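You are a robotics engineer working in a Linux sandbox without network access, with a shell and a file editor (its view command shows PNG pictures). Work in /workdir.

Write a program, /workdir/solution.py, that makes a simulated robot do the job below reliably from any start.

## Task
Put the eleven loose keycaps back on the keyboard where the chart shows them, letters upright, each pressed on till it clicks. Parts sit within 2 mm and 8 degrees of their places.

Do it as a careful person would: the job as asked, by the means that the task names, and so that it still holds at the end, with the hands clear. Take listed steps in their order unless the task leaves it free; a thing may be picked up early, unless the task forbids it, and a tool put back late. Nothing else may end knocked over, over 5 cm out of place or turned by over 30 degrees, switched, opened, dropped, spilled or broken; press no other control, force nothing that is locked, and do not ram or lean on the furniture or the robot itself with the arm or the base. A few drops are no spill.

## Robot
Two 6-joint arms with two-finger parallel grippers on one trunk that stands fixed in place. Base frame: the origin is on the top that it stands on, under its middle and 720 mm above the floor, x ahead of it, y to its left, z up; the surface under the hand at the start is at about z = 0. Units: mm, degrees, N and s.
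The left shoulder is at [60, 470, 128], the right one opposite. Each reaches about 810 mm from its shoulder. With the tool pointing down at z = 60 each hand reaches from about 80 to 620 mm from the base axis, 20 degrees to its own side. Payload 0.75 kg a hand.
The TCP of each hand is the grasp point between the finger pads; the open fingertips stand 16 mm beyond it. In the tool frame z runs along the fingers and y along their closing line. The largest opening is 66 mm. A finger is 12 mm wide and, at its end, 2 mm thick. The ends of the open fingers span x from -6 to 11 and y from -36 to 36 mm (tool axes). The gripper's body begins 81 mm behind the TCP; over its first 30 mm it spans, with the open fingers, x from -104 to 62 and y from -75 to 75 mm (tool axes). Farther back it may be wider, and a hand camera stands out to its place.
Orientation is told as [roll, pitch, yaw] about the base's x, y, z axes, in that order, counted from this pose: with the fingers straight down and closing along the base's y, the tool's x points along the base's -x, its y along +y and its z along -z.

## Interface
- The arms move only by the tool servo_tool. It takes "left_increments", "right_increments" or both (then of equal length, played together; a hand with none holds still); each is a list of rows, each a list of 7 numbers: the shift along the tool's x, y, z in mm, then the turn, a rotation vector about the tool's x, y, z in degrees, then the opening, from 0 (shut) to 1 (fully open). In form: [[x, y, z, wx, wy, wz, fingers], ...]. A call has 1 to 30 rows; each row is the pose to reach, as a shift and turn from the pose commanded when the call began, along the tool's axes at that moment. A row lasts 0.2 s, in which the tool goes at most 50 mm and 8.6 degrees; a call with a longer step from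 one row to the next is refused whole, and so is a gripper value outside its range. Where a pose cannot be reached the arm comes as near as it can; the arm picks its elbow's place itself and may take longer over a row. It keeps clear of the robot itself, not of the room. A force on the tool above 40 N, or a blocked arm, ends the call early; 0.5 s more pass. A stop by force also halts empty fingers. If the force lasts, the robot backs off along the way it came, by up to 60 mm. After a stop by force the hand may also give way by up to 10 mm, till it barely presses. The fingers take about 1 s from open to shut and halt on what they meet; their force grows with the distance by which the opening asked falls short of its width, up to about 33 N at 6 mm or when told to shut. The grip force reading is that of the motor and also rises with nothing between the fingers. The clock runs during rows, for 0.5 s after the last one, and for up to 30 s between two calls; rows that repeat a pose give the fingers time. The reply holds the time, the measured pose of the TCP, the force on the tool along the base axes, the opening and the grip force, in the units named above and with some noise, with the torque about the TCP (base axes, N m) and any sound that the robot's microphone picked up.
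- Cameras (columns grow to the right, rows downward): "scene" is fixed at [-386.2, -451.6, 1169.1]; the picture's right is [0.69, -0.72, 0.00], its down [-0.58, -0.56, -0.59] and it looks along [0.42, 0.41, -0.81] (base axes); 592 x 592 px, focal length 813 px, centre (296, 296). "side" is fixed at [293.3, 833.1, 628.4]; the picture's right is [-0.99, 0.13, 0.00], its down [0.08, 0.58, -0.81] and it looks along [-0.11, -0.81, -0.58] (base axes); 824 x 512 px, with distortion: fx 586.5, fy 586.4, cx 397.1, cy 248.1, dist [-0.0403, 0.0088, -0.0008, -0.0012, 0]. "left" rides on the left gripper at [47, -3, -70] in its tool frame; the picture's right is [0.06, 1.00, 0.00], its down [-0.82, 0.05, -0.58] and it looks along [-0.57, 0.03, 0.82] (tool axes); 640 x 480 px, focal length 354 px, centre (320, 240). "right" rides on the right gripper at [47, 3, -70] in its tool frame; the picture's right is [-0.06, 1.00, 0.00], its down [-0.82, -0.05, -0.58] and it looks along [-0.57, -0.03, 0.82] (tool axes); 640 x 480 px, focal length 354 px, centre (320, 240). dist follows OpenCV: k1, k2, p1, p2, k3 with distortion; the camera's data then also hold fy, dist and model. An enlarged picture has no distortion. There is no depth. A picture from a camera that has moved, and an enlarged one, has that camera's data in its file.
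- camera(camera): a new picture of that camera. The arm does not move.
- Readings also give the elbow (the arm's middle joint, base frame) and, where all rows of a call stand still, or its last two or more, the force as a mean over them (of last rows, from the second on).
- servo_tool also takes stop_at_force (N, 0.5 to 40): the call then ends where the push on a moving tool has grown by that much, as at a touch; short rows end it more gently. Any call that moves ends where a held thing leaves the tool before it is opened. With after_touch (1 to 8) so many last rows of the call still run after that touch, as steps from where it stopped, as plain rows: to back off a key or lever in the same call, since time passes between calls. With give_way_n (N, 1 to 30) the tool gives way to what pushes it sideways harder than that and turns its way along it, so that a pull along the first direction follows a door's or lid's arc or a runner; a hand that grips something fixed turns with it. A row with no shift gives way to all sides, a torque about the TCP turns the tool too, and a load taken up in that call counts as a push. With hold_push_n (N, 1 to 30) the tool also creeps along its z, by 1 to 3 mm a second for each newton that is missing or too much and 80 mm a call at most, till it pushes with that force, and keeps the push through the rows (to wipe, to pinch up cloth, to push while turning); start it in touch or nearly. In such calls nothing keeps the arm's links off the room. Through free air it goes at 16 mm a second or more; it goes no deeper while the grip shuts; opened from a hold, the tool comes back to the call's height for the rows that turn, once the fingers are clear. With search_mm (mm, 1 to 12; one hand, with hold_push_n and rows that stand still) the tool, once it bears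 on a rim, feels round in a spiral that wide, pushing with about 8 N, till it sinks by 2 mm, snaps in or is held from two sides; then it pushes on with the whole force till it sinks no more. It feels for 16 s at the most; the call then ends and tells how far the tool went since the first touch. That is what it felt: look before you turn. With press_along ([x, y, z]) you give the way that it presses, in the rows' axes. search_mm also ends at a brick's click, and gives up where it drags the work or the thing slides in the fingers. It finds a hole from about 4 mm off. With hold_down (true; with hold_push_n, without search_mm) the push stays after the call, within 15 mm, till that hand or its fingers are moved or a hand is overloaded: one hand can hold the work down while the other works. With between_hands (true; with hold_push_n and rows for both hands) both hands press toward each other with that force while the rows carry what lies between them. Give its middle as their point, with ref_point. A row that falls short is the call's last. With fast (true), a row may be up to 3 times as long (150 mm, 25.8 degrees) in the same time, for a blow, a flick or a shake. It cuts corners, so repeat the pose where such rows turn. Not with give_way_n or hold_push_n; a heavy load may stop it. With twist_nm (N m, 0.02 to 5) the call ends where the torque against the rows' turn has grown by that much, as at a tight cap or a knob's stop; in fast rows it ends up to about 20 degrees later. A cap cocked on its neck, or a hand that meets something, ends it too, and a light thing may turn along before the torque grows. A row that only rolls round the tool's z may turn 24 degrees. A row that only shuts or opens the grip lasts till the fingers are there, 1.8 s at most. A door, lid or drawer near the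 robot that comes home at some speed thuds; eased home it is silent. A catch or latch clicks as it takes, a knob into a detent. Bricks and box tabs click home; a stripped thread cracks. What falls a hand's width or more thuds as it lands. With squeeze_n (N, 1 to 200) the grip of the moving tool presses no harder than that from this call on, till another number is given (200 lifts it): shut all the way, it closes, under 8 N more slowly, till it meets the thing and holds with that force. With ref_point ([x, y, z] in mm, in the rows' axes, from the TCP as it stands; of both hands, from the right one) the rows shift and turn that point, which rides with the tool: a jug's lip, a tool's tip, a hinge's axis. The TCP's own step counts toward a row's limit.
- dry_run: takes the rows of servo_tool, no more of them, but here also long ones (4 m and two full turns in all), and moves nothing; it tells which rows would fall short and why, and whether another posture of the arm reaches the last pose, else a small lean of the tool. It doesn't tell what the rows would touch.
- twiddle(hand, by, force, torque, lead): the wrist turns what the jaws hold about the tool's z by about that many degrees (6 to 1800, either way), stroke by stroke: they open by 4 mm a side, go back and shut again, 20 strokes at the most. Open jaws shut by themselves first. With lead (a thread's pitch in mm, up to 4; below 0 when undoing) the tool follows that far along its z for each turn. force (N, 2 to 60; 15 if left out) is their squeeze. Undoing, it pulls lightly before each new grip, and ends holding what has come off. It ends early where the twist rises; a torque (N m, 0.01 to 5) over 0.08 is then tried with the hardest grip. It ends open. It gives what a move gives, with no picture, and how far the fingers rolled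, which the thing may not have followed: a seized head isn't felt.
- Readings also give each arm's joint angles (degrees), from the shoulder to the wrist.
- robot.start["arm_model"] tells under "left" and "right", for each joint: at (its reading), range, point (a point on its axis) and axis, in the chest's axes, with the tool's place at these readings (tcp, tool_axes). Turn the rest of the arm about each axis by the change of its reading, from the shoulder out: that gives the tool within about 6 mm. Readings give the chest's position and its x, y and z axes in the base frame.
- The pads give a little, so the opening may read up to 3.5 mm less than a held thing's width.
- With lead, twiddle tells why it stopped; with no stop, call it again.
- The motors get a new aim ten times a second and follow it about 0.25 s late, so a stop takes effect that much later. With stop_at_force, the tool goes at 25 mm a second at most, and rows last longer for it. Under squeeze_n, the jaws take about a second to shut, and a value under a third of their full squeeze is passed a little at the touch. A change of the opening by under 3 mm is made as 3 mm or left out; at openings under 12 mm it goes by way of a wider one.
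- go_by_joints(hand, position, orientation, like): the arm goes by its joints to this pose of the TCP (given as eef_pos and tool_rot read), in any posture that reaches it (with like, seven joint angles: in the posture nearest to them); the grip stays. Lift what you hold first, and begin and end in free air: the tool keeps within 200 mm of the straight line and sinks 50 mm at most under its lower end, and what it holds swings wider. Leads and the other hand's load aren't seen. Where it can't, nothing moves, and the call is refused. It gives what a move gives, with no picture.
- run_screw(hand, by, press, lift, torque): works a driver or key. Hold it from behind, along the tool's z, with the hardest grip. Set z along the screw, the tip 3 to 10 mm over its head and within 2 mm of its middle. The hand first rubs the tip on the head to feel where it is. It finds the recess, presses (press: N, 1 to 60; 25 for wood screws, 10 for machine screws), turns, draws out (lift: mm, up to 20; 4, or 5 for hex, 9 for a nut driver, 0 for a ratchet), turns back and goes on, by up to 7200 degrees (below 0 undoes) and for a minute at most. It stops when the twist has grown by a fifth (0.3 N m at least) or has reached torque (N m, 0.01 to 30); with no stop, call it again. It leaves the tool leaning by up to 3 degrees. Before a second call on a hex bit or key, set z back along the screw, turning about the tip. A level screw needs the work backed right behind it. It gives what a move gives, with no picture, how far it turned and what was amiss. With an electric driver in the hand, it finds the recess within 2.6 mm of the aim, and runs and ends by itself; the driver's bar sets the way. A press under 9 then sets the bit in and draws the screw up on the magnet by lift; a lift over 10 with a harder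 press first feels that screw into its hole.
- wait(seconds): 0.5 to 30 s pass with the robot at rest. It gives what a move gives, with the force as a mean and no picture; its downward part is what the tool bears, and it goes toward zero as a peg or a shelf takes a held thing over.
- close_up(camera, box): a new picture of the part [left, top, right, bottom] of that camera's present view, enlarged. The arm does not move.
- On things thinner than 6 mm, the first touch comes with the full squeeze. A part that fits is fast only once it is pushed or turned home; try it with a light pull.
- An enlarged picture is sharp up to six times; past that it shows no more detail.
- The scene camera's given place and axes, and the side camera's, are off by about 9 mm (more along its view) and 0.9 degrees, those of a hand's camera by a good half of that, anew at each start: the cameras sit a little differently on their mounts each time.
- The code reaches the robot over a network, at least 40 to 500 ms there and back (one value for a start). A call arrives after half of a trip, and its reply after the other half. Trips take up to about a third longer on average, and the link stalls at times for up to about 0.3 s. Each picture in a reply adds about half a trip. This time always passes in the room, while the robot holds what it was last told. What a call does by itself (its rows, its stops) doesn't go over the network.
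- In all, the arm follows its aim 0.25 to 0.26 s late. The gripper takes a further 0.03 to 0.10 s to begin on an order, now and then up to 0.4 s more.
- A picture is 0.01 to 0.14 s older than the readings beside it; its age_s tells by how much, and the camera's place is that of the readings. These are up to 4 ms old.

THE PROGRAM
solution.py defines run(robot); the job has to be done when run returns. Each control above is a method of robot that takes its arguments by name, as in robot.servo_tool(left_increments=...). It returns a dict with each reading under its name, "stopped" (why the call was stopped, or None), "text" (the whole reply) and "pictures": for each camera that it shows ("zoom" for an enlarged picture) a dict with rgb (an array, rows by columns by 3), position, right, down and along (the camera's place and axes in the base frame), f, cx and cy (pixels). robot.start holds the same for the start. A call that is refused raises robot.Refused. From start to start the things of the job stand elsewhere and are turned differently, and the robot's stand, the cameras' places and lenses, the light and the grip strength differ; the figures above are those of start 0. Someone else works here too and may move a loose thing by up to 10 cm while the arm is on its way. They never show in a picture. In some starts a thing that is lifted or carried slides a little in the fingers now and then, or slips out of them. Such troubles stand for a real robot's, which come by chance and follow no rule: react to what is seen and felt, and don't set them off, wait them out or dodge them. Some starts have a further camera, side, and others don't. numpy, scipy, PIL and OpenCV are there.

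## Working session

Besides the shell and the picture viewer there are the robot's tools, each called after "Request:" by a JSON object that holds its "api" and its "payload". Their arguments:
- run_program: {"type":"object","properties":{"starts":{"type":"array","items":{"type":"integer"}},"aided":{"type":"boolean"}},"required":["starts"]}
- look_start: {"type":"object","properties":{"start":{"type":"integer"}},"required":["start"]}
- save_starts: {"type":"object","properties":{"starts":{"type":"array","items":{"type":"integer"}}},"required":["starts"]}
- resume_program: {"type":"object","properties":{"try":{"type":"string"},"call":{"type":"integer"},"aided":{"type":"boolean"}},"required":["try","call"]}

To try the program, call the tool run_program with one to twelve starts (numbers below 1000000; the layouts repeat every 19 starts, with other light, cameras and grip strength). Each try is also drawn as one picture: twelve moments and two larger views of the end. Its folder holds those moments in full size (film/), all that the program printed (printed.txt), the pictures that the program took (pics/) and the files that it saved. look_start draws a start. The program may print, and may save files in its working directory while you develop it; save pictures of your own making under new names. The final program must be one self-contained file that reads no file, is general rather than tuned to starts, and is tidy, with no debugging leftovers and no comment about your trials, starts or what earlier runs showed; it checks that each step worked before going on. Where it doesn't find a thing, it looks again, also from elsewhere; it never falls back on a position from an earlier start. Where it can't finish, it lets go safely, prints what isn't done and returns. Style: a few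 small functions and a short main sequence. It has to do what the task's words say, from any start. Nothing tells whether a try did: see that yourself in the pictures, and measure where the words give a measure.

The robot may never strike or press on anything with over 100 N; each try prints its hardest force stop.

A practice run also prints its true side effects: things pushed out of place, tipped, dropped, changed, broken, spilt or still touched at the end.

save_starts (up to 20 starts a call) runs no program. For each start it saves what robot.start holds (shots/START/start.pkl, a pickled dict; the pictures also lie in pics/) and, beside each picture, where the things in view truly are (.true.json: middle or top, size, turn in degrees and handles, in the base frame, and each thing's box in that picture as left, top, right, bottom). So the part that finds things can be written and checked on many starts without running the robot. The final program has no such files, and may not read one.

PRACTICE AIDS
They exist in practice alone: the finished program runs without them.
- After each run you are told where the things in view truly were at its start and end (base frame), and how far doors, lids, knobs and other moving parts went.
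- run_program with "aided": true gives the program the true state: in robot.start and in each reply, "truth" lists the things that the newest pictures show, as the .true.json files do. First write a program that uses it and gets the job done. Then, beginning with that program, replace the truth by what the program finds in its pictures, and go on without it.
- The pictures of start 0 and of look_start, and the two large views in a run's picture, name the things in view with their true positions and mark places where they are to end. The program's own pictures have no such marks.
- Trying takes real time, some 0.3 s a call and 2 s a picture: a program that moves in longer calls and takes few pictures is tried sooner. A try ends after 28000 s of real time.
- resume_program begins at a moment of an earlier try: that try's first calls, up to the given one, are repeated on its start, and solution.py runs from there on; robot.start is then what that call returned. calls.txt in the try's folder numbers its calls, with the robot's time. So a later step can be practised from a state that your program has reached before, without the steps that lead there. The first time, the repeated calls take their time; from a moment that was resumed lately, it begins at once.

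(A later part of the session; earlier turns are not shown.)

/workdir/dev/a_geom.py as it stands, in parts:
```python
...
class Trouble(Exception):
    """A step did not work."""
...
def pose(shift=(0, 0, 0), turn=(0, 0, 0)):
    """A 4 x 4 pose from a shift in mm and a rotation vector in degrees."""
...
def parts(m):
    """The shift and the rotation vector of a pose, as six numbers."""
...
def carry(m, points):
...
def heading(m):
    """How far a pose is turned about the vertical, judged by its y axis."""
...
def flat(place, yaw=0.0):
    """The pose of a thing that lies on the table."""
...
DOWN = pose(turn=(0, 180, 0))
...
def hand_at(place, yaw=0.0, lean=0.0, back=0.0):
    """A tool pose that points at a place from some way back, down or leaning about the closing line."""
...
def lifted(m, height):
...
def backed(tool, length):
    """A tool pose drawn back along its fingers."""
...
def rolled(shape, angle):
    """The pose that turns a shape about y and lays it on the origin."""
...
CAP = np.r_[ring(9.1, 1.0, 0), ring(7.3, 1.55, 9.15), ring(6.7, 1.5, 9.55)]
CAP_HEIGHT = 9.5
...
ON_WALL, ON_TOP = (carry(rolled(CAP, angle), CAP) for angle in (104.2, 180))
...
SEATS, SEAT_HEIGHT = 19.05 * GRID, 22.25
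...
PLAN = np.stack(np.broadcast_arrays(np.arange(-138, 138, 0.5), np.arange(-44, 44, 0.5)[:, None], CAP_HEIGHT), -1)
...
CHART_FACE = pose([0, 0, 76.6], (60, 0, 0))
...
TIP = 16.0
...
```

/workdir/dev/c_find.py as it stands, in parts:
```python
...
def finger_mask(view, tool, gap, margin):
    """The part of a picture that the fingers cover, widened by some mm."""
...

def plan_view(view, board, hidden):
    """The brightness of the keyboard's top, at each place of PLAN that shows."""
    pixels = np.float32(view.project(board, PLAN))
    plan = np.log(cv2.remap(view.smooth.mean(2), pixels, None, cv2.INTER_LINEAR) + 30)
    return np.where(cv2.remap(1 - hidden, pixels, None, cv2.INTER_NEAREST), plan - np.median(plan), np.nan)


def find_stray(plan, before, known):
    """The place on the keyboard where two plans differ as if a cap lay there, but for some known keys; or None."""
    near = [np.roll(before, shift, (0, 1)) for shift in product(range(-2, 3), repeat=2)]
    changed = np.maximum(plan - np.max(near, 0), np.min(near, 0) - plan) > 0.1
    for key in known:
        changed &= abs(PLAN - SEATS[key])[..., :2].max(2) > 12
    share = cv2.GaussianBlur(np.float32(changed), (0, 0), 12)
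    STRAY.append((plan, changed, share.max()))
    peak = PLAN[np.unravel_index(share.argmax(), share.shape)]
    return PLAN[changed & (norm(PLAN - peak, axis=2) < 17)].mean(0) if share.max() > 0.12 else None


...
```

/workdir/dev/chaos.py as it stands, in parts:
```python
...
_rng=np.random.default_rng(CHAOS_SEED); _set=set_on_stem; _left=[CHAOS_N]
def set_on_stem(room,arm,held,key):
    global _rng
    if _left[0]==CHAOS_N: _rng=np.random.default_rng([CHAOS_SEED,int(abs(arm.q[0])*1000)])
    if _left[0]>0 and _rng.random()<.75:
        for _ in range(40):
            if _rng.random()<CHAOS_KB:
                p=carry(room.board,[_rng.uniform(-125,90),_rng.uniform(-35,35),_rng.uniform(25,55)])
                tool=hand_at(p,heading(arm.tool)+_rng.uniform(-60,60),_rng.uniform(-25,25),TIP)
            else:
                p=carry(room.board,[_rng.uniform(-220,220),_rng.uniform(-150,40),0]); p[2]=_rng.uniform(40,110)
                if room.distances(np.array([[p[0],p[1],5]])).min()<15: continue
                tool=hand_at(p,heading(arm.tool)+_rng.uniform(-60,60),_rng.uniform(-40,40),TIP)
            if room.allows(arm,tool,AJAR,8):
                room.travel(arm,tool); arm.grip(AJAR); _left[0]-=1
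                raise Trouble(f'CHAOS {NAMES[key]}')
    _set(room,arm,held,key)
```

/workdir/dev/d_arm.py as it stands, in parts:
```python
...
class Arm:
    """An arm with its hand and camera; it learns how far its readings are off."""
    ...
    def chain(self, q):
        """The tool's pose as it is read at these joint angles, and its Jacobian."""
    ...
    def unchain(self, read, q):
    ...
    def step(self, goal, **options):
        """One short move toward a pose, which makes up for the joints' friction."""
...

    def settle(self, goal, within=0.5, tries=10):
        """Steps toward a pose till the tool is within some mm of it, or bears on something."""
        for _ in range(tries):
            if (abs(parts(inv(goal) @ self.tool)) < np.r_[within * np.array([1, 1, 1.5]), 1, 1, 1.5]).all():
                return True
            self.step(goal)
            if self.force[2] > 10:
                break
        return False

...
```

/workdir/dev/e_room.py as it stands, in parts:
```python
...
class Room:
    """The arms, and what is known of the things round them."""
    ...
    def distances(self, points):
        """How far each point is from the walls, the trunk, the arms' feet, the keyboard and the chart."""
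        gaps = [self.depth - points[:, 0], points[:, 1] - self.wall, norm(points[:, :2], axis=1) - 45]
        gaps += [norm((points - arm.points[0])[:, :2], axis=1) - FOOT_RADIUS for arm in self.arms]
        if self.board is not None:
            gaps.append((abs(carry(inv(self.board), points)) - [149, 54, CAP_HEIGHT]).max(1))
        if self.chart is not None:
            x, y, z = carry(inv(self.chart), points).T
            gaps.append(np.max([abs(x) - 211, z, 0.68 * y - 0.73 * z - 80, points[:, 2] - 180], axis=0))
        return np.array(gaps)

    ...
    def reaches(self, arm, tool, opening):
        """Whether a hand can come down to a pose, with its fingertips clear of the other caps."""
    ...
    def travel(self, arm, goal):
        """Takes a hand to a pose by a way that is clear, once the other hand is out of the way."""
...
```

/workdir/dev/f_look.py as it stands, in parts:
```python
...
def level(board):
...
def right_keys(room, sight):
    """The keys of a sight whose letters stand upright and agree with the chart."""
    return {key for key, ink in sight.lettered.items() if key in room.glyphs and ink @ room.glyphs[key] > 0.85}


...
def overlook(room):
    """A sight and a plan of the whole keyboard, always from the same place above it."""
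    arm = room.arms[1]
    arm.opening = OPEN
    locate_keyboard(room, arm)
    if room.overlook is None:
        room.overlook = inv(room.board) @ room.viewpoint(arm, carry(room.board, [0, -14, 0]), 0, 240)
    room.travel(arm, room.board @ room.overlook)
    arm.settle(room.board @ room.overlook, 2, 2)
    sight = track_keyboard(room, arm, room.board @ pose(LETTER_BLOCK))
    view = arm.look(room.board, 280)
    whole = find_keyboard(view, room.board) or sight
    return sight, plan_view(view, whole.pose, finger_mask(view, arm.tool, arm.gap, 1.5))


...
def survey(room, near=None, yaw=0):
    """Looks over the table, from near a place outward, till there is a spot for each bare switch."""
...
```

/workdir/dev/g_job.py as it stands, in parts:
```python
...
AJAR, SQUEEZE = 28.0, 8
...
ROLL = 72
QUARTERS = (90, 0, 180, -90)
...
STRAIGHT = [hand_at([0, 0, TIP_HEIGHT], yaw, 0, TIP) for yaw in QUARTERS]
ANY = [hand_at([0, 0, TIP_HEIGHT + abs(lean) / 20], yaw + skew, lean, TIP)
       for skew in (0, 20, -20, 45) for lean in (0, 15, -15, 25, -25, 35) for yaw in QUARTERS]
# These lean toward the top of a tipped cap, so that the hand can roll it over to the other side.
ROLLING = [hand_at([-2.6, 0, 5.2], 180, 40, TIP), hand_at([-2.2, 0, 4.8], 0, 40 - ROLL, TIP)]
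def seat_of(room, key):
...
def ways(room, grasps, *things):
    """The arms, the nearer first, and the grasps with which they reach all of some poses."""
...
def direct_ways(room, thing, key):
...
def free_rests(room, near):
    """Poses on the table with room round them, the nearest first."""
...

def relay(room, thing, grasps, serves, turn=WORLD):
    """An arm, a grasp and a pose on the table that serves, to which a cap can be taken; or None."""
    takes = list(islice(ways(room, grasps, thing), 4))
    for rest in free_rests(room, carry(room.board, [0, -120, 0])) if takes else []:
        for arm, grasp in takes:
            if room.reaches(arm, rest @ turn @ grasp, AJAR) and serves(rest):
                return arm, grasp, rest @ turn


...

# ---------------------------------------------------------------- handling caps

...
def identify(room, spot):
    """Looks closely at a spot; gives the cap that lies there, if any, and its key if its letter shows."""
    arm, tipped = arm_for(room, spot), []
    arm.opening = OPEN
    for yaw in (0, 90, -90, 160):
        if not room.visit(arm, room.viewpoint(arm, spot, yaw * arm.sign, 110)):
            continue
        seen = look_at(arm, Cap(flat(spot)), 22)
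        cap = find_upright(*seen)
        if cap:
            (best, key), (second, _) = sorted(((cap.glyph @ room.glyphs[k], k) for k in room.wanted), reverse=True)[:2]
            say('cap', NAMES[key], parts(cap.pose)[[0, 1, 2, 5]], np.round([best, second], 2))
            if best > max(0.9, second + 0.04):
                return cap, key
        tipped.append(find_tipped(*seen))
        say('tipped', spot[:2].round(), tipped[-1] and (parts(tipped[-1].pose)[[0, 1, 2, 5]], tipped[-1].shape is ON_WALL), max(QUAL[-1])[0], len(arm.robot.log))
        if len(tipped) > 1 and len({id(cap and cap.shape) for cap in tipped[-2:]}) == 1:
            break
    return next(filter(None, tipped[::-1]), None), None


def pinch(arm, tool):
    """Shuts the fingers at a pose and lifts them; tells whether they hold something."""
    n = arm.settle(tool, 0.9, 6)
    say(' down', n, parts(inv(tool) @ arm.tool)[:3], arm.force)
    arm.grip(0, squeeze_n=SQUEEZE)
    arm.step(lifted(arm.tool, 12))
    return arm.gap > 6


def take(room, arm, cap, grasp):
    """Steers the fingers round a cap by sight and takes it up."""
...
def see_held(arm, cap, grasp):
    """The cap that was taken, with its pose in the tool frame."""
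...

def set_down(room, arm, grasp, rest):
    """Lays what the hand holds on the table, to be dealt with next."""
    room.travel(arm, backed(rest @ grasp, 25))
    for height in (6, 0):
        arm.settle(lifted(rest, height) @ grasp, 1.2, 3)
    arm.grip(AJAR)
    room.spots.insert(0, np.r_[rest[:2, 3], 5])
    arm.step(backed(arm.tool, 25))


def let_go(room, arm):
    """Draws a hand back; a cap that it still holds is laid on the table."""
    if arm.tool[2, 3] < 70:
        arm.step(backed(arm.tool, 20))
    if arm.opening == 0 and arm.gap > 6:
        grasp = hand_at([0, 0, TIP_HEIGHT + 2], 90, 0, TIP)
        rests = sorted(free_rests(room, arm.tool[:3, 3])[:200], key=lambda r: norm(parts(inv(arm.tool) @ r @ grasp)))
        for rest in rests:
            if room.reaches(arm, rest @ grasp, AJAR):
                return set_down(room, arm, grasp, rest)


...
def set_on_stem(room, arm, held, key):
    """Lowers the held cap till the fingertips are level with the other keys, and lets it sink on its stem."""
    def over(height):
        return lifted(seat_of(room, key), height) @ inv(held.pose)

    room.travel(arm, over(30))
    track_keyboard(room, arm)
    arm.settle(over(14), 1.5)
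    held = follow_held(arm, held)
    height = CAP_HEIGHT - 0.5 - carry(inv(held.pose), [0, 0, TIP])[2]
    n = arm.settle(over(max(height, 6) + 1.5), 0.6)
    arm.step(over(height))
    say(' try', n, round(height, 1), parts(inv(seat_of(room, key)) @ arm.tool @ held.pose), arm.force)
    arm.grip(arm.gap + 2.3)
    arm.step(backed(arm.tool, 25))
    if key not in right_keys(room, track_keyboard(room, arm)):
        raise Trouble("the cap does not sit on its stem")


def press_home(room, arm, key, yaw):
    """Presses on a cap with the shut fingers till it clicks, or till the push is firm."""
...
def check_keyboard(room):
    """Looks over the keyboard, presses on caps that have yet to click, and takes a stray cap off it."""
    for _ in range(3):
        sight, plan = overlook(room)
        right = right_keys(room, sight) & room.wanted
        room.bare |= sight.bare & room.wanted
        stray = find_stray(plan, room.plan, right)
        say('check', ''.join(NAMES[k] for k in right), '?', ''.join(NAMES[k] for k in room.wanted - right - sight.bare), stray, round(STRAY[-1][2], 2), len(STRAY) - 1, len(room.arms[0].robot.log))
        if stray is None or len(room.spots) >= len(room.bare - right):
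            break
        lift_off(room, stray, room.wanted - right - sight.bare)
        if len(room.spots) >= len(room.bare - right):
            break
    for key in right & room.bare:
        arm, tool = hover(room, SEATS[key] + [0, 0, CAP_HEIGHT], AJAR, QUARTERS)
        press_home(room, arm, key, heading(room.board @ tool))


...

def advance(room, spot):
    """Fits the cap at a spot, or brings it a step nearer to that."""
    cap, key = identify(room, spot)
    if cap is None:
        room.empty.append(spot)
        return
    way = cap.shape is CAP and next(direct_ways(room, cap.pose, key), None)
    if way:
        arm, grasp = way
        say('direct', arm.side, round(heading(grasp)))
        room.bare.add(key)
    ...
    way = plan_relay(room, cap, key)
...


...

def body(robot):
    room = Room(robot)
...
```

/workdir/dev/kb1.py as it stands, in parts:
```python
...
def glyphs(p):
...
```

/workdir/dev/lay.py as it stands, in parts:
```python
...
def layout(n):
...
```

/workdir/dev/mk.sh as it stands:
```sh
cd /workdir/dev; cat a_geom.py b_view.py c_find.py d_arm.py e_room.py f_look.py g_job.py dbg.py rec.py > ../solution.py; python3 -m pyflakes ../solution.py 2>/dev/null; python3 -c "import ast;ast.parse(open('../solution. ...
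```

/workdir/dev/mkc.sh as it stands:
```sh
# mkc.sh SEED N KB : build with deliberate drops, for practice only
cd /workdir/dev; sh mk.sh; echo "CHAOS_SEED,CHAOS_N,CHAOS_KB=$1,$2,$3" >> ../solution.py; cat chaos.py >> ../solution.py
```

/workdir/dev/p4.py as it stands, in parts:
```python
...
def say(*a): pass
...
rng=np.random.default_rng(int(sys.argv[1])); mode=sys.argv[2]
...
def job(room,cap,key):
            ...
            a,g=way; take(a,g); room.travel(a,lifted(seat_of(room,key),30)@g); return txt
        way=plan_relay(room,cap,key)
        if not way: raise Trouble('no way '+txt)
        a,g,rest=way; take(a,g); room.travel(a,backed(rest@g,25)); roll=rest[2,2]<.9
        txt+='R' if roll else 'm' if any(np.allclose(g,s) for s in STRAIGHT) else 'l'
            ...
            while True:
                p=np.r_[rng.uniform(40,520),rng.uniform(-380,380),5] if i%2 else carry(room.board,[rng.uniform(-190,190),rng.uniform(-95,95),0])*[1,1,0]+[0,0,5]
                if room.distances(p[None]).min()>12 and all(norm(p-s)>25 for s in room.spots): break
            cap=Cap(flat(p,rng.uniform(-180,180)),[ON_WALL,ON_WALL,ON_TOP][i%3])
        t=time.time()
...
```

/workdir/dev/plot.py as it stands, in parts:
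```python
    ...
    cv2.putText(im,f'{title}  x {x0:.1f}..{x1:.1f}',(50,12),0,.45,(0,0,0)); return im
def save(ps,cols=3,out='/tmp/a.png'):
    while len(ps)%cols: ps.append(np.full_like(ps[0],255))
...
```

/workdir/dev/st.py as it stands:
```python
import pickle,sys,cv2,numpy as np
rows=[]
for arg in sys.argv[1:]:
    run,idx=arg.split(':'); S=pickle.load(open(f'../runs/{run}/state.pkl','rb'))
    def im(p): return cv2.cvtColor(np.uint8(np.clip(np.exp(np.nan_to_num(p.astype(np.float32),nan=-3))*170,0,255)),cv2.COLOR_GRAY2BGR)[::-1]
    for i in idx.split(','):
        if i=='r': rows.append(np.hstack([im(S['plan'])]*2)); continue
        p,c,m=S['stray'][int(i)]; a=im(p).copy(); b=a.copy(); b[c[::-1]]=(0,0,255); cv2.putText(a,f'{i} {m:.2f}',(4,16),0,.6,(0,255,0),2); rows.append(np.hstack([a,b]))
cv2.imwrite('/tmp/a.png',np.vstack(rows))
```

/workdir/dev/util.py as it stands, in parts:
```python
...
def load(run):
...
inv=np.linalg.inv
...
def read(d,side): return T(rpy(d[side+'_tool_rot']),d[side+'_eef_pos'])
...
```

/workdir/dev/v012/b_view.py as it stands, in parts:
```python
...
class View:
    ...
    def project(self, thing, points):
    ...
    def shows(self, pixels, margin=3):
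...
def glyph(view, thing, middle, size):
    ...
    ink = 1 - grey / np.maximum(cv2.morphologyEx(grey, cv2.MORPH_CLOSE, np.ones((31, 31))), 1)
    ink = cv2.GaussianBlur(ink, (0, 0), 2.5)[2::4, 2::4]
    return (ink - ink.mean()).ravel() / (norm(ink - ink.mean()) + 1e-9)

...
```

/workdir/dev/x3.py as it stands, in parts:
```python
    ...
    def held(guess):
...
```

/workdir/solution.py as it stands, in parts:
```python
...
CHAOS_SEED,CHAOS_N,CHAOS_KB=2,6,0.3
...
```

```bash
cd /workdir/dev; cat > aims.py <<'E'
"""aims.py RUN : reconstructs each arm's commanded joints and read joints per call -> runs/RUN/aims.pkl"""
import util,sys,pickle,glob,numpy as np
for f in ('a_geom','b_view','c_find','d_arm'): exec(open(f+'.py').read())
def aims(run):
    L=util.load(run); st=dict(L[0][2]); st['pictures']={c:dict(p,rgb=cv2.imdecode(p['rgb'],1)) for c,p in st['pictures'].items()}
    class R: start=st
    A={s:Arm(R,s) for s in ('left','right')}; out=[]
    for i,(n,kw,d) in enumerate(L):
        if n=='servo_tool':
            s='left' if 'left_increments' in kw else 'right'; a=A[s]; rows=kw[s+'_increments']; base=a.chain(a.aim)[0]; q=a.aim
            for r in rows: q=a.unchain(base@pose(r[:3],r[3:6]),q)
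            a.take(d); a.aim=a.q.copy() if d['stopped'] or 'out of reach' in d['text'] else q
            out.append((i,s,len(rows),a.aim.copy(),a.q.copy(),a.force.copy(),a.chain(a.q)[1],rows[-1][6],d['clock']))
    return out
if __name__=='__main__':
    out=aims(sys.argv[1])
    for r in sys.argv[2:]:
        a,b=map(int,r.split('-')); p={}
        for i,s,n,aim,q,F,J,*_ in out:
            if a<=i<=b and s in p: print(i,s[0],n,'daim',aim-p[s][0],'dq',q-p[s][1],'lag',aim-q,np.round(F))
            p[s]=aim,q
        print()
E
python3 aims.py 017_start18 129-145 1335-1350
```

```text
129 l 7 daim [-15.24   2.88 -12.1   -0.3   10.25 -14.54] dq [-15.48   1.4  -12.81  -0.07  11.06 -15.07] lag [ 0.09  0.25  0.67  0.24 -0.81  0.11] [-2.  2.  1.]
131 l 3 daim [-0.    1.25  2.23  0.39 -3.32 -0.07] dq [ 0.09  1.09  2.08  0.53 -3.49 -0.05] lag [ 0.    0.41  0.81  0.1  -0.64  0.09] [ 0. -2.  2.]
133 l 1 daim [-0.07  0.51  0.58 -0.13 -0.76  0.05] dq [-0.05  0.16  1.12  0.02 -1.3   0.17] lag [-0.02  0.75  0.27 -0.05 -0.11 -0.04] [ 1. -0.  3.]
134 l 1 daim [-0.03  0.39 -0.78 -0.15  0.68 -0.17] dq [ 0.02  0.73 -0.51 -0.01  0.72  0.04] lag [-0.07  0.41 -0.01 -0.19 -0.14 -0.24] [-4.  4.  0.]
135 l 2 daim [-0.05 -1.54 -0.08 -0.14 -0.34 -0.21] dq [ 0.03 -0.16 -0.08 -0.21 -0.36 -0.3 ] lag [-0.14 -0.97 -0.01 -0.11 -0.12 -0.15] [ 4. -5. -2.]
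136 l 1 daim [-0.07 -0.18 -0.    0.08  0.32  0.09] dq [ 0.   -0.11 -0.02  0.06  0.04 -0.02] lag [-0.22 -1.05  0.   -0.09  0.16 -0.05] [ 2. -4. -2.]
137 l 1 daim [-0.08 -0.07  0.01  0.02  0.13  0.11] dq [-0.   -0.27  0.11 -0.07 -0.12  0.02] lag [-0.29 -0.85 -0.09 -0.01  0.41  0.04] [ 3. -5. -2.]
138 l 1 daim [-0.07  1.39 -0.1   0.09  0.25  0.08] dq [-0.2   0.02 -0.05  0.06  0.66 -0.  ] lag [-0.17  0.52 -0.14  0.01 -0.    0.12] [-1.  2. -1.]
139 l 1 daim [ 0.13  0.17 -0.05  0.02 -0.56  0.09] dq [ 0.01  0.3  -0.17 -0.06 -0.06  0.23] lag [-0.05  0.4  -0.03  0.1  -0.51 -0.02] [-3.  4.  1.]
140 l 1 daim [ 0.11 -0.13  0.32  0.08 -0.35 -0.14] dq [ 0.01 -0.01  0.04  0.02 -0.61  0.08] lag [ 0.05  0.28  0.25  0.16 -0.25 -0.25] [ 0.  2. -0.]
141 l 1 daim [ 0.1  -0.11  0.08  0.06  0.41 -0.23] dq [ 0.01  0.07  0.05  0.01 -0.11 -0.2 ] lag [ 0.14  0.1   0.28  0.22  0.27 -0.28] [ 2. -1.  1.]
142 l 1 daim [ 0.09 -1.38  0.03  0.05  0.37 -0.03] dq [ 0.13  0.01 -0.06  0.01  0.77 -0.05] lag [ 0.1  -1.29  0.37  0.26 -0.13 -0.26] [-1.  0. -2.]
143 l 1 daim [-0.04 -0.08  0.2   0.05 -0.78  0.01] dq [-0.02  0.01 -0.05  0.2  -0.79 -0.02] lag [ 0.07 -1.38  0.62  0.11 -0.12 -0.23] [ 5. -6. -1.]
144 l 1 daim [0. 0. 0. 0. 0. 0.] dq [ 0.04 -0.04  0.04  0.06 -0.08  0.01] lag [ 0.04 -1.34  0.59  0.05 -0.04 -0.24] [ 3. -4. -1.]
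145 l 3 daim [-0.01 -1.77 -2.31 -0.02  4.03  0.04] dq [-0.   -1.76 -1.72  0.1   3.95  0.08] lag [ 0.03 -1.35  0.   -0.07  0.03 -0.28] [ 0.  0. -3.]

1335 l 1 daim [-0.11  0.56  0.99  0.29 -1.25 -0.22] dq [-0.04  0.36  1.25  0.26 -1.65 -0.09] lag [-0.18  0.32  0.51  0.33 -0.2  -0.34] [-0. -0.  2.]
1337 l 2 daim [-0.12  1.53  1.29  0.   -2.47 -0.16] dq [-0.05  1.35  1.42  0.05 -2.12 -0.19] lag [-0.25  0.5   0.38  0.28 -0.55 -0.3 ] [ 1. -2.  2.]
1339 l 2 daim [-0.06  0.96  0.66 -0.03 -1.91  0.07] dq [-0.04  0.92  0.7  -0.06 -1.95 -0.1 ] lag [-0.26  0.55  0.34  0.31 -0.5  -0.13] [ 0. -2.  2.]
1340 l 1 daim [0. 0. 0. 0. 0. 0.] dq [-0.01  0.15  0.24 -0.03 -0.3   0.19] lag [-0.25  0.4   0.1   0.34 -0.2  -0.32] [-1.  2.  2.]
1341 l 2 daim [ 0.01 -2.15 -0.97 -0.    1.86  0.01] dq [-0.03 -0.34 -0.7   0.01  1.9  -0.07] lag [-0.21 -1.41 -0.16  0.34 -0.23 -0.23] [ 1. -2. -3.]
1343 l 8 daim [-19.01 -15.85  19.64  -0.12  -2.86 -18.73] dq [-19.42 -16.33  18.74   0.29  -2.63 -19.16] lag [ 0.2  -0.93  0.73 -0.08 -0.47  0.2 ] [ 4. -4. -1.]
1345 l 3 daim [ 0.16  0.38  1.95  0.08 -3.    0.09] dq [ 0.05 -0.01  2.17  0.19 -2.97  0.03] lag [ 0.31 -0.54  0.51 -0.19 -0.5   0.26] [ 4. -4. -0.]
1347 l 1 daim [ 0.14  0.75  0.23 -0.21 -0.8   0.16] dq [ 0.29  0.02  0.58 -0.07 -1.18  0.27] lag [ 0.15  0.2   0.16 -0.33 -0.12  0.15] [ 2. -3.  2.]
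1348 l 1 daim [-0.17  0.76 -0.61 -0.1   0.52 -0.17] dq [ 0.04  0.43 -0.23 -0.53  0.58  0.2 ] lag [-0.05  0.53 -0.22  0.11 -0.18 -0.22] [-3.  4. -0.]
1349 l 1 daim [-0.21  0.34 -0.18  0.43 -0.36 -0.38] dq [-0.09  0.35 -0.13  0.19 -0.09 -0.18] lag [-0.17  0.52 -0.28  0.35 -0.45 -0.42] [-3.  2.  0.]
1350 l 1 daim [-0.12  0.12  0.26  0.24 -0.36 -0.2 ] dq [-0.1   0.22 -0.01  0.74 -0.34 -0.75] lag [-0.19  0.42 -0.01 -0.15 -0.46  0.14] [-4.  2.  2.]
```

```bash
cd /workdir/dev; cat plot.py | head -30; cat > aims2.py <<'E'
from aims import *
W=330; rows=[]
for run in sys.argv[1:]:
    out=aims(run); p={}; D=[]
    for i,s,n,aim,q,F,J,op,t in out:
        if s in p and s=='left' and n<=2 and abs(aim-p[s][0]).max()>0 and F[2]<6 and 25<q[1]<50: D.append((aim-p[s][1],aim-q,aim-p[s][0]))
        p[s]=aim,q
    D=np.array(D); ims=[]
    for j in (0,1,2,3,4):
        im=np.full((W,W,3),255,np.uint8); r=[.8,3,2,1.2,2][j]; f=lambda x,y:(int(W/2+x/r*W/2),int(W/2-y/r*W/2))
        for g in np.arange(-3,3.1,.5): cv2.line(im,f(g,-9),f(g,9),(220,)*3 if g else (0,0,0)); cv2.line(im,f(-9,g),f(9,g),(220,)*3 if g else (0,0,0))
        cv2.line(im,f(-9,-9),f(9,9),(200,200,200))
        for x,y,d in D[:,:,j]: cv2.circle(im,f(x,y),2,(0,0,255) if d>0 else (255,0,0),-1)
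        cv2.putText(im,f'{run} j{j}',(4,16),0,.5,(0,100,0),1); ims.append(im)
    rows.append(np.hstack(ims))
cv2.imwrite('/tmp/a.png',np.vstack(rows))
E
ls ../runs | tail -22 | tr '\n' ' '; python3 aims2.py 017_start18 017_start9 015_start22
```

```text
import cv2,numpy as np
COL=[(200,0,0),(0,0,220),(0,150,0),(160,0,160),(0,140,200),(90,90,90)]
def panel(series,title='',w=520,h=260,xs=None,line=True):
    im=np.full((h,w,3),255,np.uint8); allv=np.concatenate([np.ravel(s) for s in series]); lo,hi=allv.min(),allv.max(); hi+=1e-6
    X=[np.arange(len(s)) for s in series] if xs is None else xs; ax=np.concatenate(X); x0,x1=ax.min(),ax.max()+1e-6
    for t in np.linspace(lo,hi,5):
        y=int(h-15-(t-lo)/(hi-lo)*(h-35)); cv2.line(im,(40,y),(w,y),(220,220,220)); cv2.putText(im,f'{t:.2f}',(0,y+4),0,.35,(0,0,0))
    for s,x,c in zip(series,X,COL*3):
        P=np.c_[45+(np.array(x)-x0)/(x1-x0)*(w-55),h-15-(np.array(s)-lo)/(hi-lo)*(h-35)].astype(np.int32)
        if line: cv2.polylines(im,[P],False,c)
        for p in P: cv2.circle(im,tuple(map(int,p)),2,c,-1)
    cv2.putText(im,f'{title}  x {x0:.1f}..{x1:.1f}',(50,12),0,.45,(0,0,0)); return im
def save(ps,cols=3,out='/tmp/a.png'):
    while len(ps)%cols: ps.append(np.full_like(ps[0],255))
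    cv2.imwrite(out,np.vstack([np.hstack(ps[i:i+cols]) for i in range(0,len(ps),cols)]))
011_start0 012_start20 012_start21 012_start22 012_start23 012_start26 012_start27 012_start30 012_start31 012_start32 012_start35 012_start36 012_start37 013_start0 014_start27 014_start36 015_start23 015_start27 016_start23 016_start27 017_start18 017_start9 Traceback (most recent call last):
  File "/workdir/dev/aims2.py", line 4, in <module>
    out=aims(run); p={}; D=[]
  File "/workdir/dev/aims.py", line 5, in aims
    L=util.load(run); st=dict(L[0][2]); st['pictures']={c:dict(p,rgb=cv2.imdecode(p['rgb'],1)) for c,p in st['pictures'].items()}
  File "/workdir/dev/util.py", line 9, in load
    d=glob.glob(f'/workdir/runs/{run}*')[0]
      ~~~~~~~~~~~~~~~~~~~~~~~~~~~~~~~~~~^^^
IndexError: list index out of range
```

```bash
cd /workdir/dev; python3 aims2.py 017_start18 017_start9 012_start22
```

```text
(no output)
```

View /tmp/a.png

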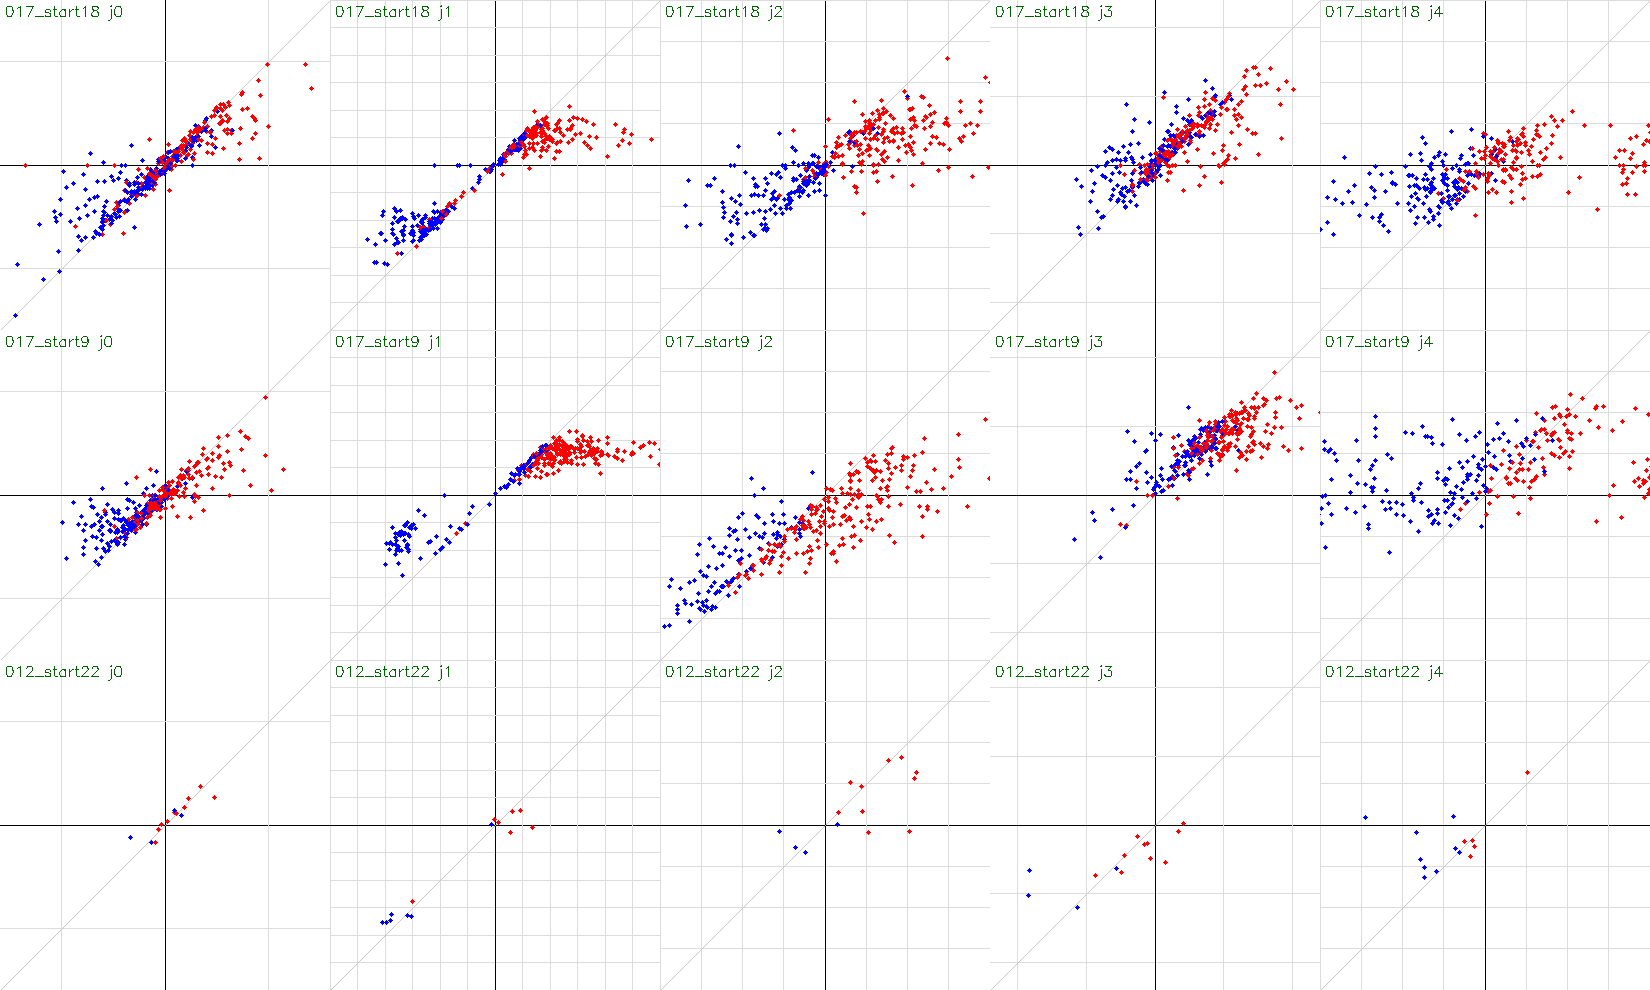

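```bash
cd /workdir/dev; python3 st.py 017_start18:r,0,8,20,26,29
```

```text
(no output)
```

View /tmp/a.png

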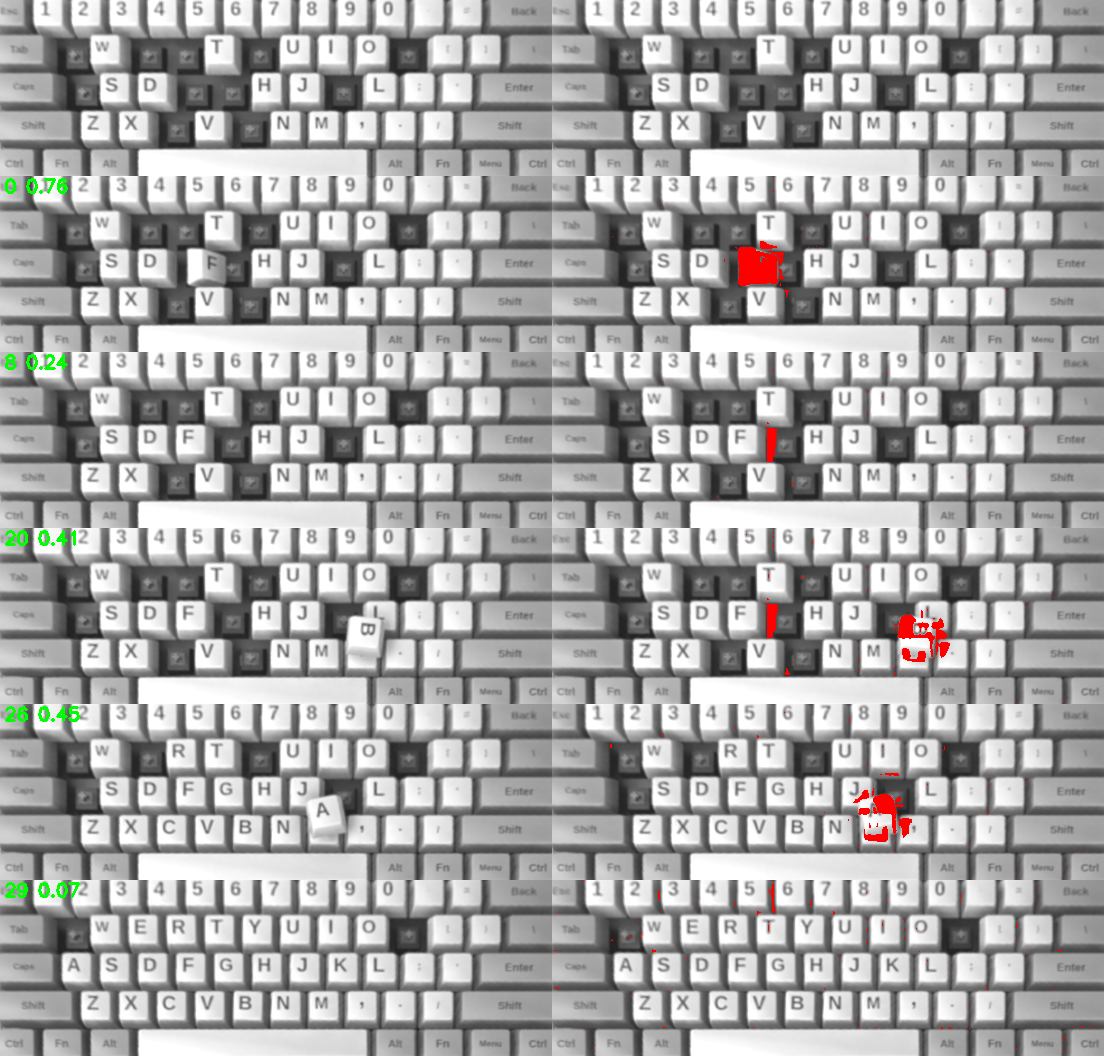

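```bash
cd /workdir/dev; cat ../runs/01[2-7]_*/out.txt | grep '^cap' | python3 -c "
import sys,re,collections
D=collections.defaultdict(list)
for l in sys.stdin:
    v=re.findall(r'\[([^\]]*)\]',l)[-1].split(); D[l.split()[1]].append((float(v[0]),float(v[1])))
for k,v in D.items():
    v=[x for x in v if x[0]>.6]; print(k,len(v),sorted(v)[:6],'margin',round(min(a-b for a,b in v),2))
"; python3 - <<'E'
import pickle,numpy as np,cv2,glob
rows=[]
for r in ['017_start18','017_start9','016_start27']:
    S=pickle.load(open(f'/workdir/runs/{r}/state.pkl','rb')); g=S['glyphs']
    rows.append(np.hstack([g[k].reshape(24,24) for k in (10,12,13,15,19,20,23,24,27,31,33)]))
im=np.vstack(rows); cv2.imwrite('/tmp/a.png',cv2.resize(np.uint8(255-255*(im-im.min())/np.ptp(im)),None,fx=4,fy=4))
E
```

```text
G 18 [(0.99, 0.86), (0.99, 0.86), (0.99, 0.87), (0.99, 0.87), (0.99, 0.87), (0.99, 0.87)] margin 0.11
B 16 [(0.97, 0.71), (0.99, 0.57), (0.99, 0.7), (0.99, 0.74), (0.99, 0.75), (0.99, 0.82)] margin 0.17
K 18 [(0.99, 0.7), (0.99, 0.7), (0.99, 0.7), (0.99, 0.71), (0.99, 0.72), (0.99, 0.72)] margin 0.27
R 13 [(0.99, 0.82), (0.99, 0.83), (0.99, 0.83), (0.99, 0.83), (0.99, 0.83), (0.99, 0.84)] margin 0.13
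A 18 [(0.99, 0.5), (0.99, 0.52), (1.0, 0.49), (1.0, 0.49), (1.0, 0.49), (1.0, 0.49)] margin 0.47
E 14 [(0.98, 0.77), (0.98, 0.82), (0.99, 0.82), (0.99, 0.82), (0.99, 0.82), (0.99, 0.82)] margin 0.16
F 30 [(0.98, 0.84), (0.98, 0.86), (0.99, 0.84), (0.99, 0.85), (0.99, 0.85), (0.99, 0.85)] margin 0.12
Y 12 [(0.99, 0.34), (0.99, 0.37), (1.0, 0.3), (1.0, 0.33), (1.0, 0.34), (1.0, 0.34)] margin 0.62
C 19 [(0.98, 0.53), (0.99, 0.53), (0.99, 0.88), (1.0, 0.0), (1.0, 0.27), (1.0, 0.52)] margin 0.11
Q 21 [(0.92, 0.6), (0.92, 0.6), (0.92, 0.61), (0.92, 0.61), (0.93, 0.6), (0.98, 0.58)] margin 0.31
P 12 [(0.99, 0.0), (0.99, 0.57), (0.99, 0.73), (0.99, 0.83), (0.99, 0.83), (1.0, 0.0)] margin 0.13
```

View /tmp/a.png

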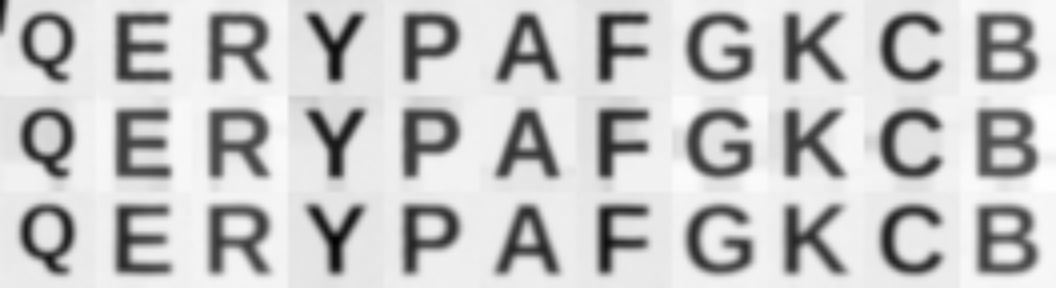

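```bash
cd /workdir/dev; mkdir -p v017; cp [a-g]_*.py v017/; python3 - <<'E'
import re
def sub(f,a,b,n=1):
    s=open(f).read(); assert s.count(a)>=1,(f,a); open(f,'w').write(s.replace(a,b) if n==0 else s.replace(a,b,n))
sub('b_view.py',"ink = cv2.GaussianBlur(ink, (0, 0), 2.5)[2::4, 2::4]","ink = cv2.GaussianBlur(ink, (0, 0), 2.5)[10:88:4, 10:88:4]")
# stray masks
sub('c_find.py','''def plan_view(view, board, hidden):
    """The brightness of the keyboard's top, at each place of PLAN that shows."""
    pixels''','''def plan_view(view, board, hidden, fitted):
    """The brightness of the keyboard's top at each place of PLAN, but where the fingers or fitted caps show."""
    for key in fitted:
        corners = view.project(board, SEATS[key] + CAP * [1.15, 1.15, 1.1])
        cv2.fillConvexPoly(hidden, cv2.convexHull(np.int32(corners)), 1)
    pixels''')
sub('c_find.py','''def find_stray(plan, before, known):
    """The place on the keyboard where two plans differ as if a cap lay there, but for some known keys; or None."""''','''def find_stray(plan, before):
    """The place on the keyboard where two plans differ as if a cap lay there; or None."""''')
sub('c_find.py','''    for key in known:
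        changed &= abs(PLAN - SEATS[key])[..., :2].max(2) > 12
''','')
sub('c_find.py','share.max() > 0.12','share.max() > 0.15')
sub('f_look.py','''    return sight, plan_view(view, whole.pose, finger_mask(view, arm.tool, arm.gap, 1.5))''','''    hidden = finger_mask(view, arm.tool, arm.gap, 1.5)
    return sight, plan_view(view, whole.pose, hidden, right_keys(room, sight) & room.wanted)''')
sub('g_job.py','find_stray(plan, room.plan, right)','find_stray(plan, room.plan)')
sub('f_look.py','''    return {key for key, ink in sight.lettered.items() if key in room.glyphs and ink @ room.glyphs[key] > 0.85}''','''    return {key for key, ink in sight.lettered.items() if key in room.glyphs
            and ink @ room.glyphs[key] > max(0.8, *(ink @ other - 0.03 for other in room.glyphs.values()))}''')
sub('g_job.py','best > max(0.9, second + 0.04)','best > max(0.8, second + 0.05)')
sub('e_room.py','[149, 54, CAP_HEIGHT]','[144, 49, CAP_HEIGHT]')
# settle
sub('d_arm.py','''    def settle(self, goal, within=0.5, tries=10):
        """Steps toward a pose till the tool is within some mm of it, or bears on something."""
        for _ in range(tries):
            if (abs(parts(inv(goal) @ self.tool)) < np.r_[within * np.array([1, 1, 1.5]), 1, 1, 1.5]).all():
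                return True
            self.step(goal)
            if self.force[2] > 10:
                break
        return False''','''    def settle(self, goal, within, tries=10):
        """Steps toward a pose till the tool is within some mm of it, or a little more after many steps."""
        for count in range(tries):
            miss = parts(inv(goal) @ self.tool) / (1 + count / 20)
            if norm(miss[:2]) < within and abs(miss[2]) < within + 0.5 and abs(miss[3:]).max() < 1.3:
                return count + 1
            if count and self.force[2] > 10:
                break
            self.step(goal)
        return False''')
sub('g_job.py','''    n = arm.settle(over(max(height, 6) + 1.5), 0.6)
    arm.step(over(height))
    say(' try', n, round(height, 1), parts(inv(seat_of(room, key)) @ arm.tool @ held.pose), arm.force)
''','''    n = arm.settle(over(height), 0.7, 18)
    say(' try', n, round(height, 1), parts(inv(seat_of(room, key)) @ arm.tool @ held.pose), arm.force)
    if not n:
        raise Trouble("the hand does not come to rest over the stem")
''')
sub('g_job.py','height = CAP_HEIGHT - 0.5 - carry','height = CAP_HEIGHT - carry')
sub('g_job.py','n = arm.settle(tool, 0.9, 6)','n = arm.settle(tool, 1.0, 7)')
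sub('g_job.py','''        arm.settle(lifted(rest, height) @ grasp, 1.2, 3)''','''        arm.settle(lifted(tool, height), 1.2, 3)''')
sub('g_job.py','''def set_down(room, arm, grasp, rest):
    """Lays what the hand holds on the table, to be dealt with next."""
    room.travel(arm, backed(rest @ grasp, 25))''','''def set_down(room, arm, rest, tool):
    """Lays what the hand holds on the table, to be dealt with next."""
    room.travel(arm, backed(tool, 25))''')
sub('g_job.py','return set_down(room, arm, grasp, rest)','return set_down(room, arm, rest, rest @ grasp)')
s=open('g_job.py').read()
a=s.index('def relay('); b=s.index('# ---------------------------------------------------------------- handling caps')
s=s[:a]+'''def relay(room, thing, moves, serves):
    """The way to take a cap to a rest on the table that serves; or None. A move is a grasp before and after."""
    takes = list(islice(((arm, grasp, after) for grasp, after in moves for arm, _ in ways(room, [grasp], thing)), 4))
    for rest in free_rests(room, carry(room.board, [0, -120, 0])) if takes else []:
        for arm, grasp, after in takes:
            if room.reaches(arm, rest @ after, AJAR) and serves(rest):
                return arm, grasp, rest, rest @ after


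def plan_relay(room, cap, key, grasps):
    """How to bring a cap nearer to its end: where a hand can take it to its key, or can roll it, or rolled."""
    def within(grasps):
        return lambda rest: any(ways(room, grasps, rest))

    if cap.shape is CAP:
        return relay(room, cap.pose, zip(grasps, grasps), lambda rest: any(direct_ways(room, rest, key)))
    yaws, later = ([0], STRAIGHT) if cap.shape is ON_WALL else (QUARTERS, ROLLING)
    rolls = [(flat((0, 0), yaw) @ grasp, rolled(cap.shape, -ROLL) @ grasp) for grasp in ROLLING for yaw in yaws]
    return (grasps is ANY and relay(room, cap.pose, rolls, within(later))
            or relay(room, cap.pose, zip(grasps, grasps), within(ROLLING)))


'''+s[b:]
a=s.index('def advance('); b=s.index('def body(')
s=s[:a]+'''def advance(room, spot, failures):
    """Fits the cap at a spot, or brings it a step nearer to that; after some failures, it tries other grasps."""
    cap, key = identify(room, spot)
    if cap is None:
        return room.empty.append(spot)
    grasps = ANY if failures < 2 else np.random.default_rng(failures).permutation(ANY)
    way = cap.shape is CAP and grasps is ANY and next(direct_ways(room, cap.pose, key), None)
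    if way:
        arm, grasp = way
        say('direct', arm.side, round(heading(grasp)))
        room.bare.add(key)
        set_on_stem(room, arm, see_held(arm, take(room, arm, cap, grasp), grasp), key)
        return press_home(room, arm, key, heading(arm.tool))
    way = plan_relay(room, cap, key, grasps)
    if not way:
        say('TROUBLE no way', spot[:2].round())
        return room.spots.append(spot)
    arm, grasp, rest, tool = way
    say('relay', arm.side, parts(grasp @ inv(DOWN))[3:].round(), parts(rest)[[0, 1, 5]].round(), 'ROLL' * (not np.allclose(rest @ grasp, tool)))
    take(room, arm, cap, grasp)
    set_down(room, arm, rest, tool)


def fit_caps(room):
    """Fits cap after cap; after a step that failed, it checks the keyboard and looks round from there."""
    mishap, failures, yaws = None, 0, [0, 90, -90, 45]
    for _ in range(ATTEMPTS):
        try:
            if mishap is not None or not (room.spots and room.bare):
                let_go(room, room.working[0])
                check_keyboard(room)
                survey(room, mishap, yaws[0])
            if not room.spots and mishap is None:
                yaws, room.empty = yaws[1:], []
            if not room.bare or not yaws:
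                return
            if room.spots:
                advance(room, room.spots.pop(0), failures)
            mishap, failures = None, 0
        except Trouble as trouble:
            arm = room.working[0]
            say('TROUBLE', trouble, len(arm.robot.log), arm.tool[:3, 3].round(), arm.gap)
            mishap, failures, room.empty = arm.tool[:3, 3] * [1, 1, 0], failures + 1, []


ATTEMPTS = 40


'''+s[b:]
open('g_job.py','w').write(s)
sub('p4.py','''way=plan_relay(room,cap,key)''','''way=plan_relay(room,cap,key,ANY)''')
sub('p4.py','''a,g,rest=way; take(a,g); room.travel(a,backed(rest@g,25)); roll=rest[2,2]<.9''','''a,g,rest,tool=way; take(a,g); room.travel(a,backed(tool,25)); roll=not np.allclose(rest@g,tool)''')
sub('p4.py','''.min()>12 and''','''[[0,1,2,3,4,6]].min()>20 and room.distances(p[None])[5]>15.5 and''')
sub('p4.py','''rng.uniform(-190,190),rng.uniform(-95,95)''','''rng.uniform(-170,170),rng.uniform(-72,72)''')
sub('p4.py','''[ON_WALL,ON_WALL,ON_TOP][i%3]''','''[ON_WALL,CAP,ON_TOP][i%3]''')
E
(timeout 550 python3 p4.py 1 tip 0 1 2 3 4 5 6 7 8 9 > /tmp/pa.txt 2>&1 &  timeout 550 python3 p4.py 1 tip 10 11 12 13 14 15 16 17 18 > /tmp/pb.txt 2>&1; wait); cat /tmp/pa.txt /tmp/pb.txt
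```

```text
0 27s max 11s R . lRR R l vRR
1 65s max 21s lR . lRR R l mRR
2 27s max 9s lR m lRR lR . RR
3 36s max 15s lRvlv lv RvR mRv lv RvR
4 45s max 12s mvRvmv lv RvRv lvRv lv RvRvmv
5 31s max 10s lR l [[409. -33.] d18/5 no way ] mR l vRR
6 43s max 22s mRv . lRvR mRv l RR
7 20s max 10s [[ 364. -109.] d20/6 no way ] . [[363.  43.] d21/6 no way ] vmRv m RRv
8 30s max 9s mR . RvR lR . lRvR
9 23s max 9s lR . RR lR l RR
10 34s max 18s R . lRvR R lv vRvR
11 29s max 11s lvR . lRvR R lv RvR
12 29s max 10s mR . lRR mR l RR
13 32s max 14s lvRv . mvRvRv Rv . RvR
14 30s max 9s lR l [[409. -33.] d18/5 no way ] mR l vRR
15 41s max 16s lRvlv . [[311.  -5.] d20/5 no way ] vlR lv RvRv
16 21s max 6s lR . RR vlR l vRR
17 30s max 10s mR . RR R . RR
18 23s max 9s lR . RR mR l RR
```

```bash
cd /workdir/dev; cat > p5.py <<'E'
import util,pickle,sys,time,lay
for f in ('a_geom','b_view','c_find','d_arm','e_room','f_look','g_job'): exec(open(f+'.py').read())
class R: pass
for n,p in ((5,(409,-33)),(7,(364,-109)),(7,(363,43)),(15,(311,-5))):
    r=R(); r.start=pickle.load(open(f'/workdir/shots/{n}/start.pkl','rb')); r.log=[]
    room=Room(r); caps,kb,ch=lay.layout(n)
    room.board=level(flat(kb['centre'],-90))
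    room.chart=flat(carry(flat(ch['centre'],ch['yaw']),[0,-22,0]),ch['yaw'])@CHART_FACE; room.depth=kb['centre'][0]+375
    print(n,kb['centre'],ch['centre'],ch['yaw'])
    for a in room.arms:
        out=[]
        for yaw in range(-180,180,10):
            ok=[lean for lean in range(-35,36,5) if room.reaches(a,flat(p)@hand_at([0,0,2.7+abs(lean)/20],yaw,lean,TIP),AJAR)]
            if ok: out.append((yaw,ok[0],ok[-1]))
        print('  ',a.side,out)
E
python3 p5.py
```

```text
5 [342.0, 40.0, 16.0] [592.0, 15.0, 89.0] -81.0
   left []
   right [(-180, 10, 10), (0, -10, -10)]
7 [292.0, -10.0, 16.0] [453.0, -19.0, 89.0] -90.0
   left []
   right [(-180, 0, 0)]
7 [292.0, -10.0, 16.0] [453.0, -19.0, 89.0] -90.0
   left [(-180, 0, 0)]
   right []
15 [242.0, 40.0, 16.0] [429.0, 46.0, 89.0] -93.0
   left [(-180, 5, 10)]
   right [(-180, 5, 10)]
```

```bash
cd /workdir/dev; python3 - <<'E'
def sub(f,a,b,n=1):
    s=open(f).read(); assert s.count(a)>=1,(f,a); open(f,'w').write(s.replace(a,b,n))
sub('g_job.py','''       for skew in (0, 20, -20, 45) for lean in (0, 15, -15, 25, -25, 35) for yaw in QUARTERS]''','''       for skew in (0, 10, -10, 20, -20, 32, -32, 45) for lean in (0, 10, -10, 20, -20, 28, -28, 35) for yaw in QUARTERS]''')
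sub('chaos.py','''            if _rng.random()<CHAOS_KB:''','''            if CHAOS_KB<0:
                x,y=[(_rng.uniform(-140,140),_rng.choice([-1,1])*_rng.uniform(54,66)),(_rng.choice([-1,1])*_rng.uniform(149,161),_rng.uniform(-50,50))][int(_rng.random()<.35)]
                tool=hand_at(carry(room.board,[x,y,_rng.uniform(18,28)]),heading(arm.tool)+_rng.uniform(-60,60),_rng.uniform(-10,10),TIP)
            elif _rng.random()<CHAOS_KB:''')
sub('chaos.py',"p[2]=_rng.uniform(40,110)","p[2]=_rng.uniform(35,80)")
sub('chaos.py',"_rng.uniform(25,55)","_rng.uniform(22,42)")
E
(timeout 550 python3 p4.py 1 tip 5 7 15 > /tmp/pa.txt 2>&1 &  timeout 550 python3 p4.py 1 all 3 4 8 11 13 > /tmp/pb.txt 2>&1; wait); cat /tmp/pa.txt /tmp/pb.txt; sh mkc.sh 3 5 -1
```

```text
5 30s max 13s R m lRR R l vRR
7 33s max 10s [[359. 109.] d18/5 no way ] . lRvR Rv l lRvR
15 43s max 15s lvR mv [[308.  57.] d17/5 no way ] mRv [[175.   4.] d18/5 no way ] RvR
3 8s max 1s over True -0.98 lanes missed 0 mv . . . . . mv v . mv .
4 21s max 3s over True -0.98 lanes missed 0 vmv . lv vlv . . lv v . . v
8 19s max 4s over True -0.98 lanes missed 1 mv . lv . . . lv . v mv vlv
11 14s max 5s over True -0.98 lanes missed 1 mv lv . . . . . v . . .
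13 13s max 3s over True -0.98 lanes missed 1 mv . lv . v . lv . v . lv
```

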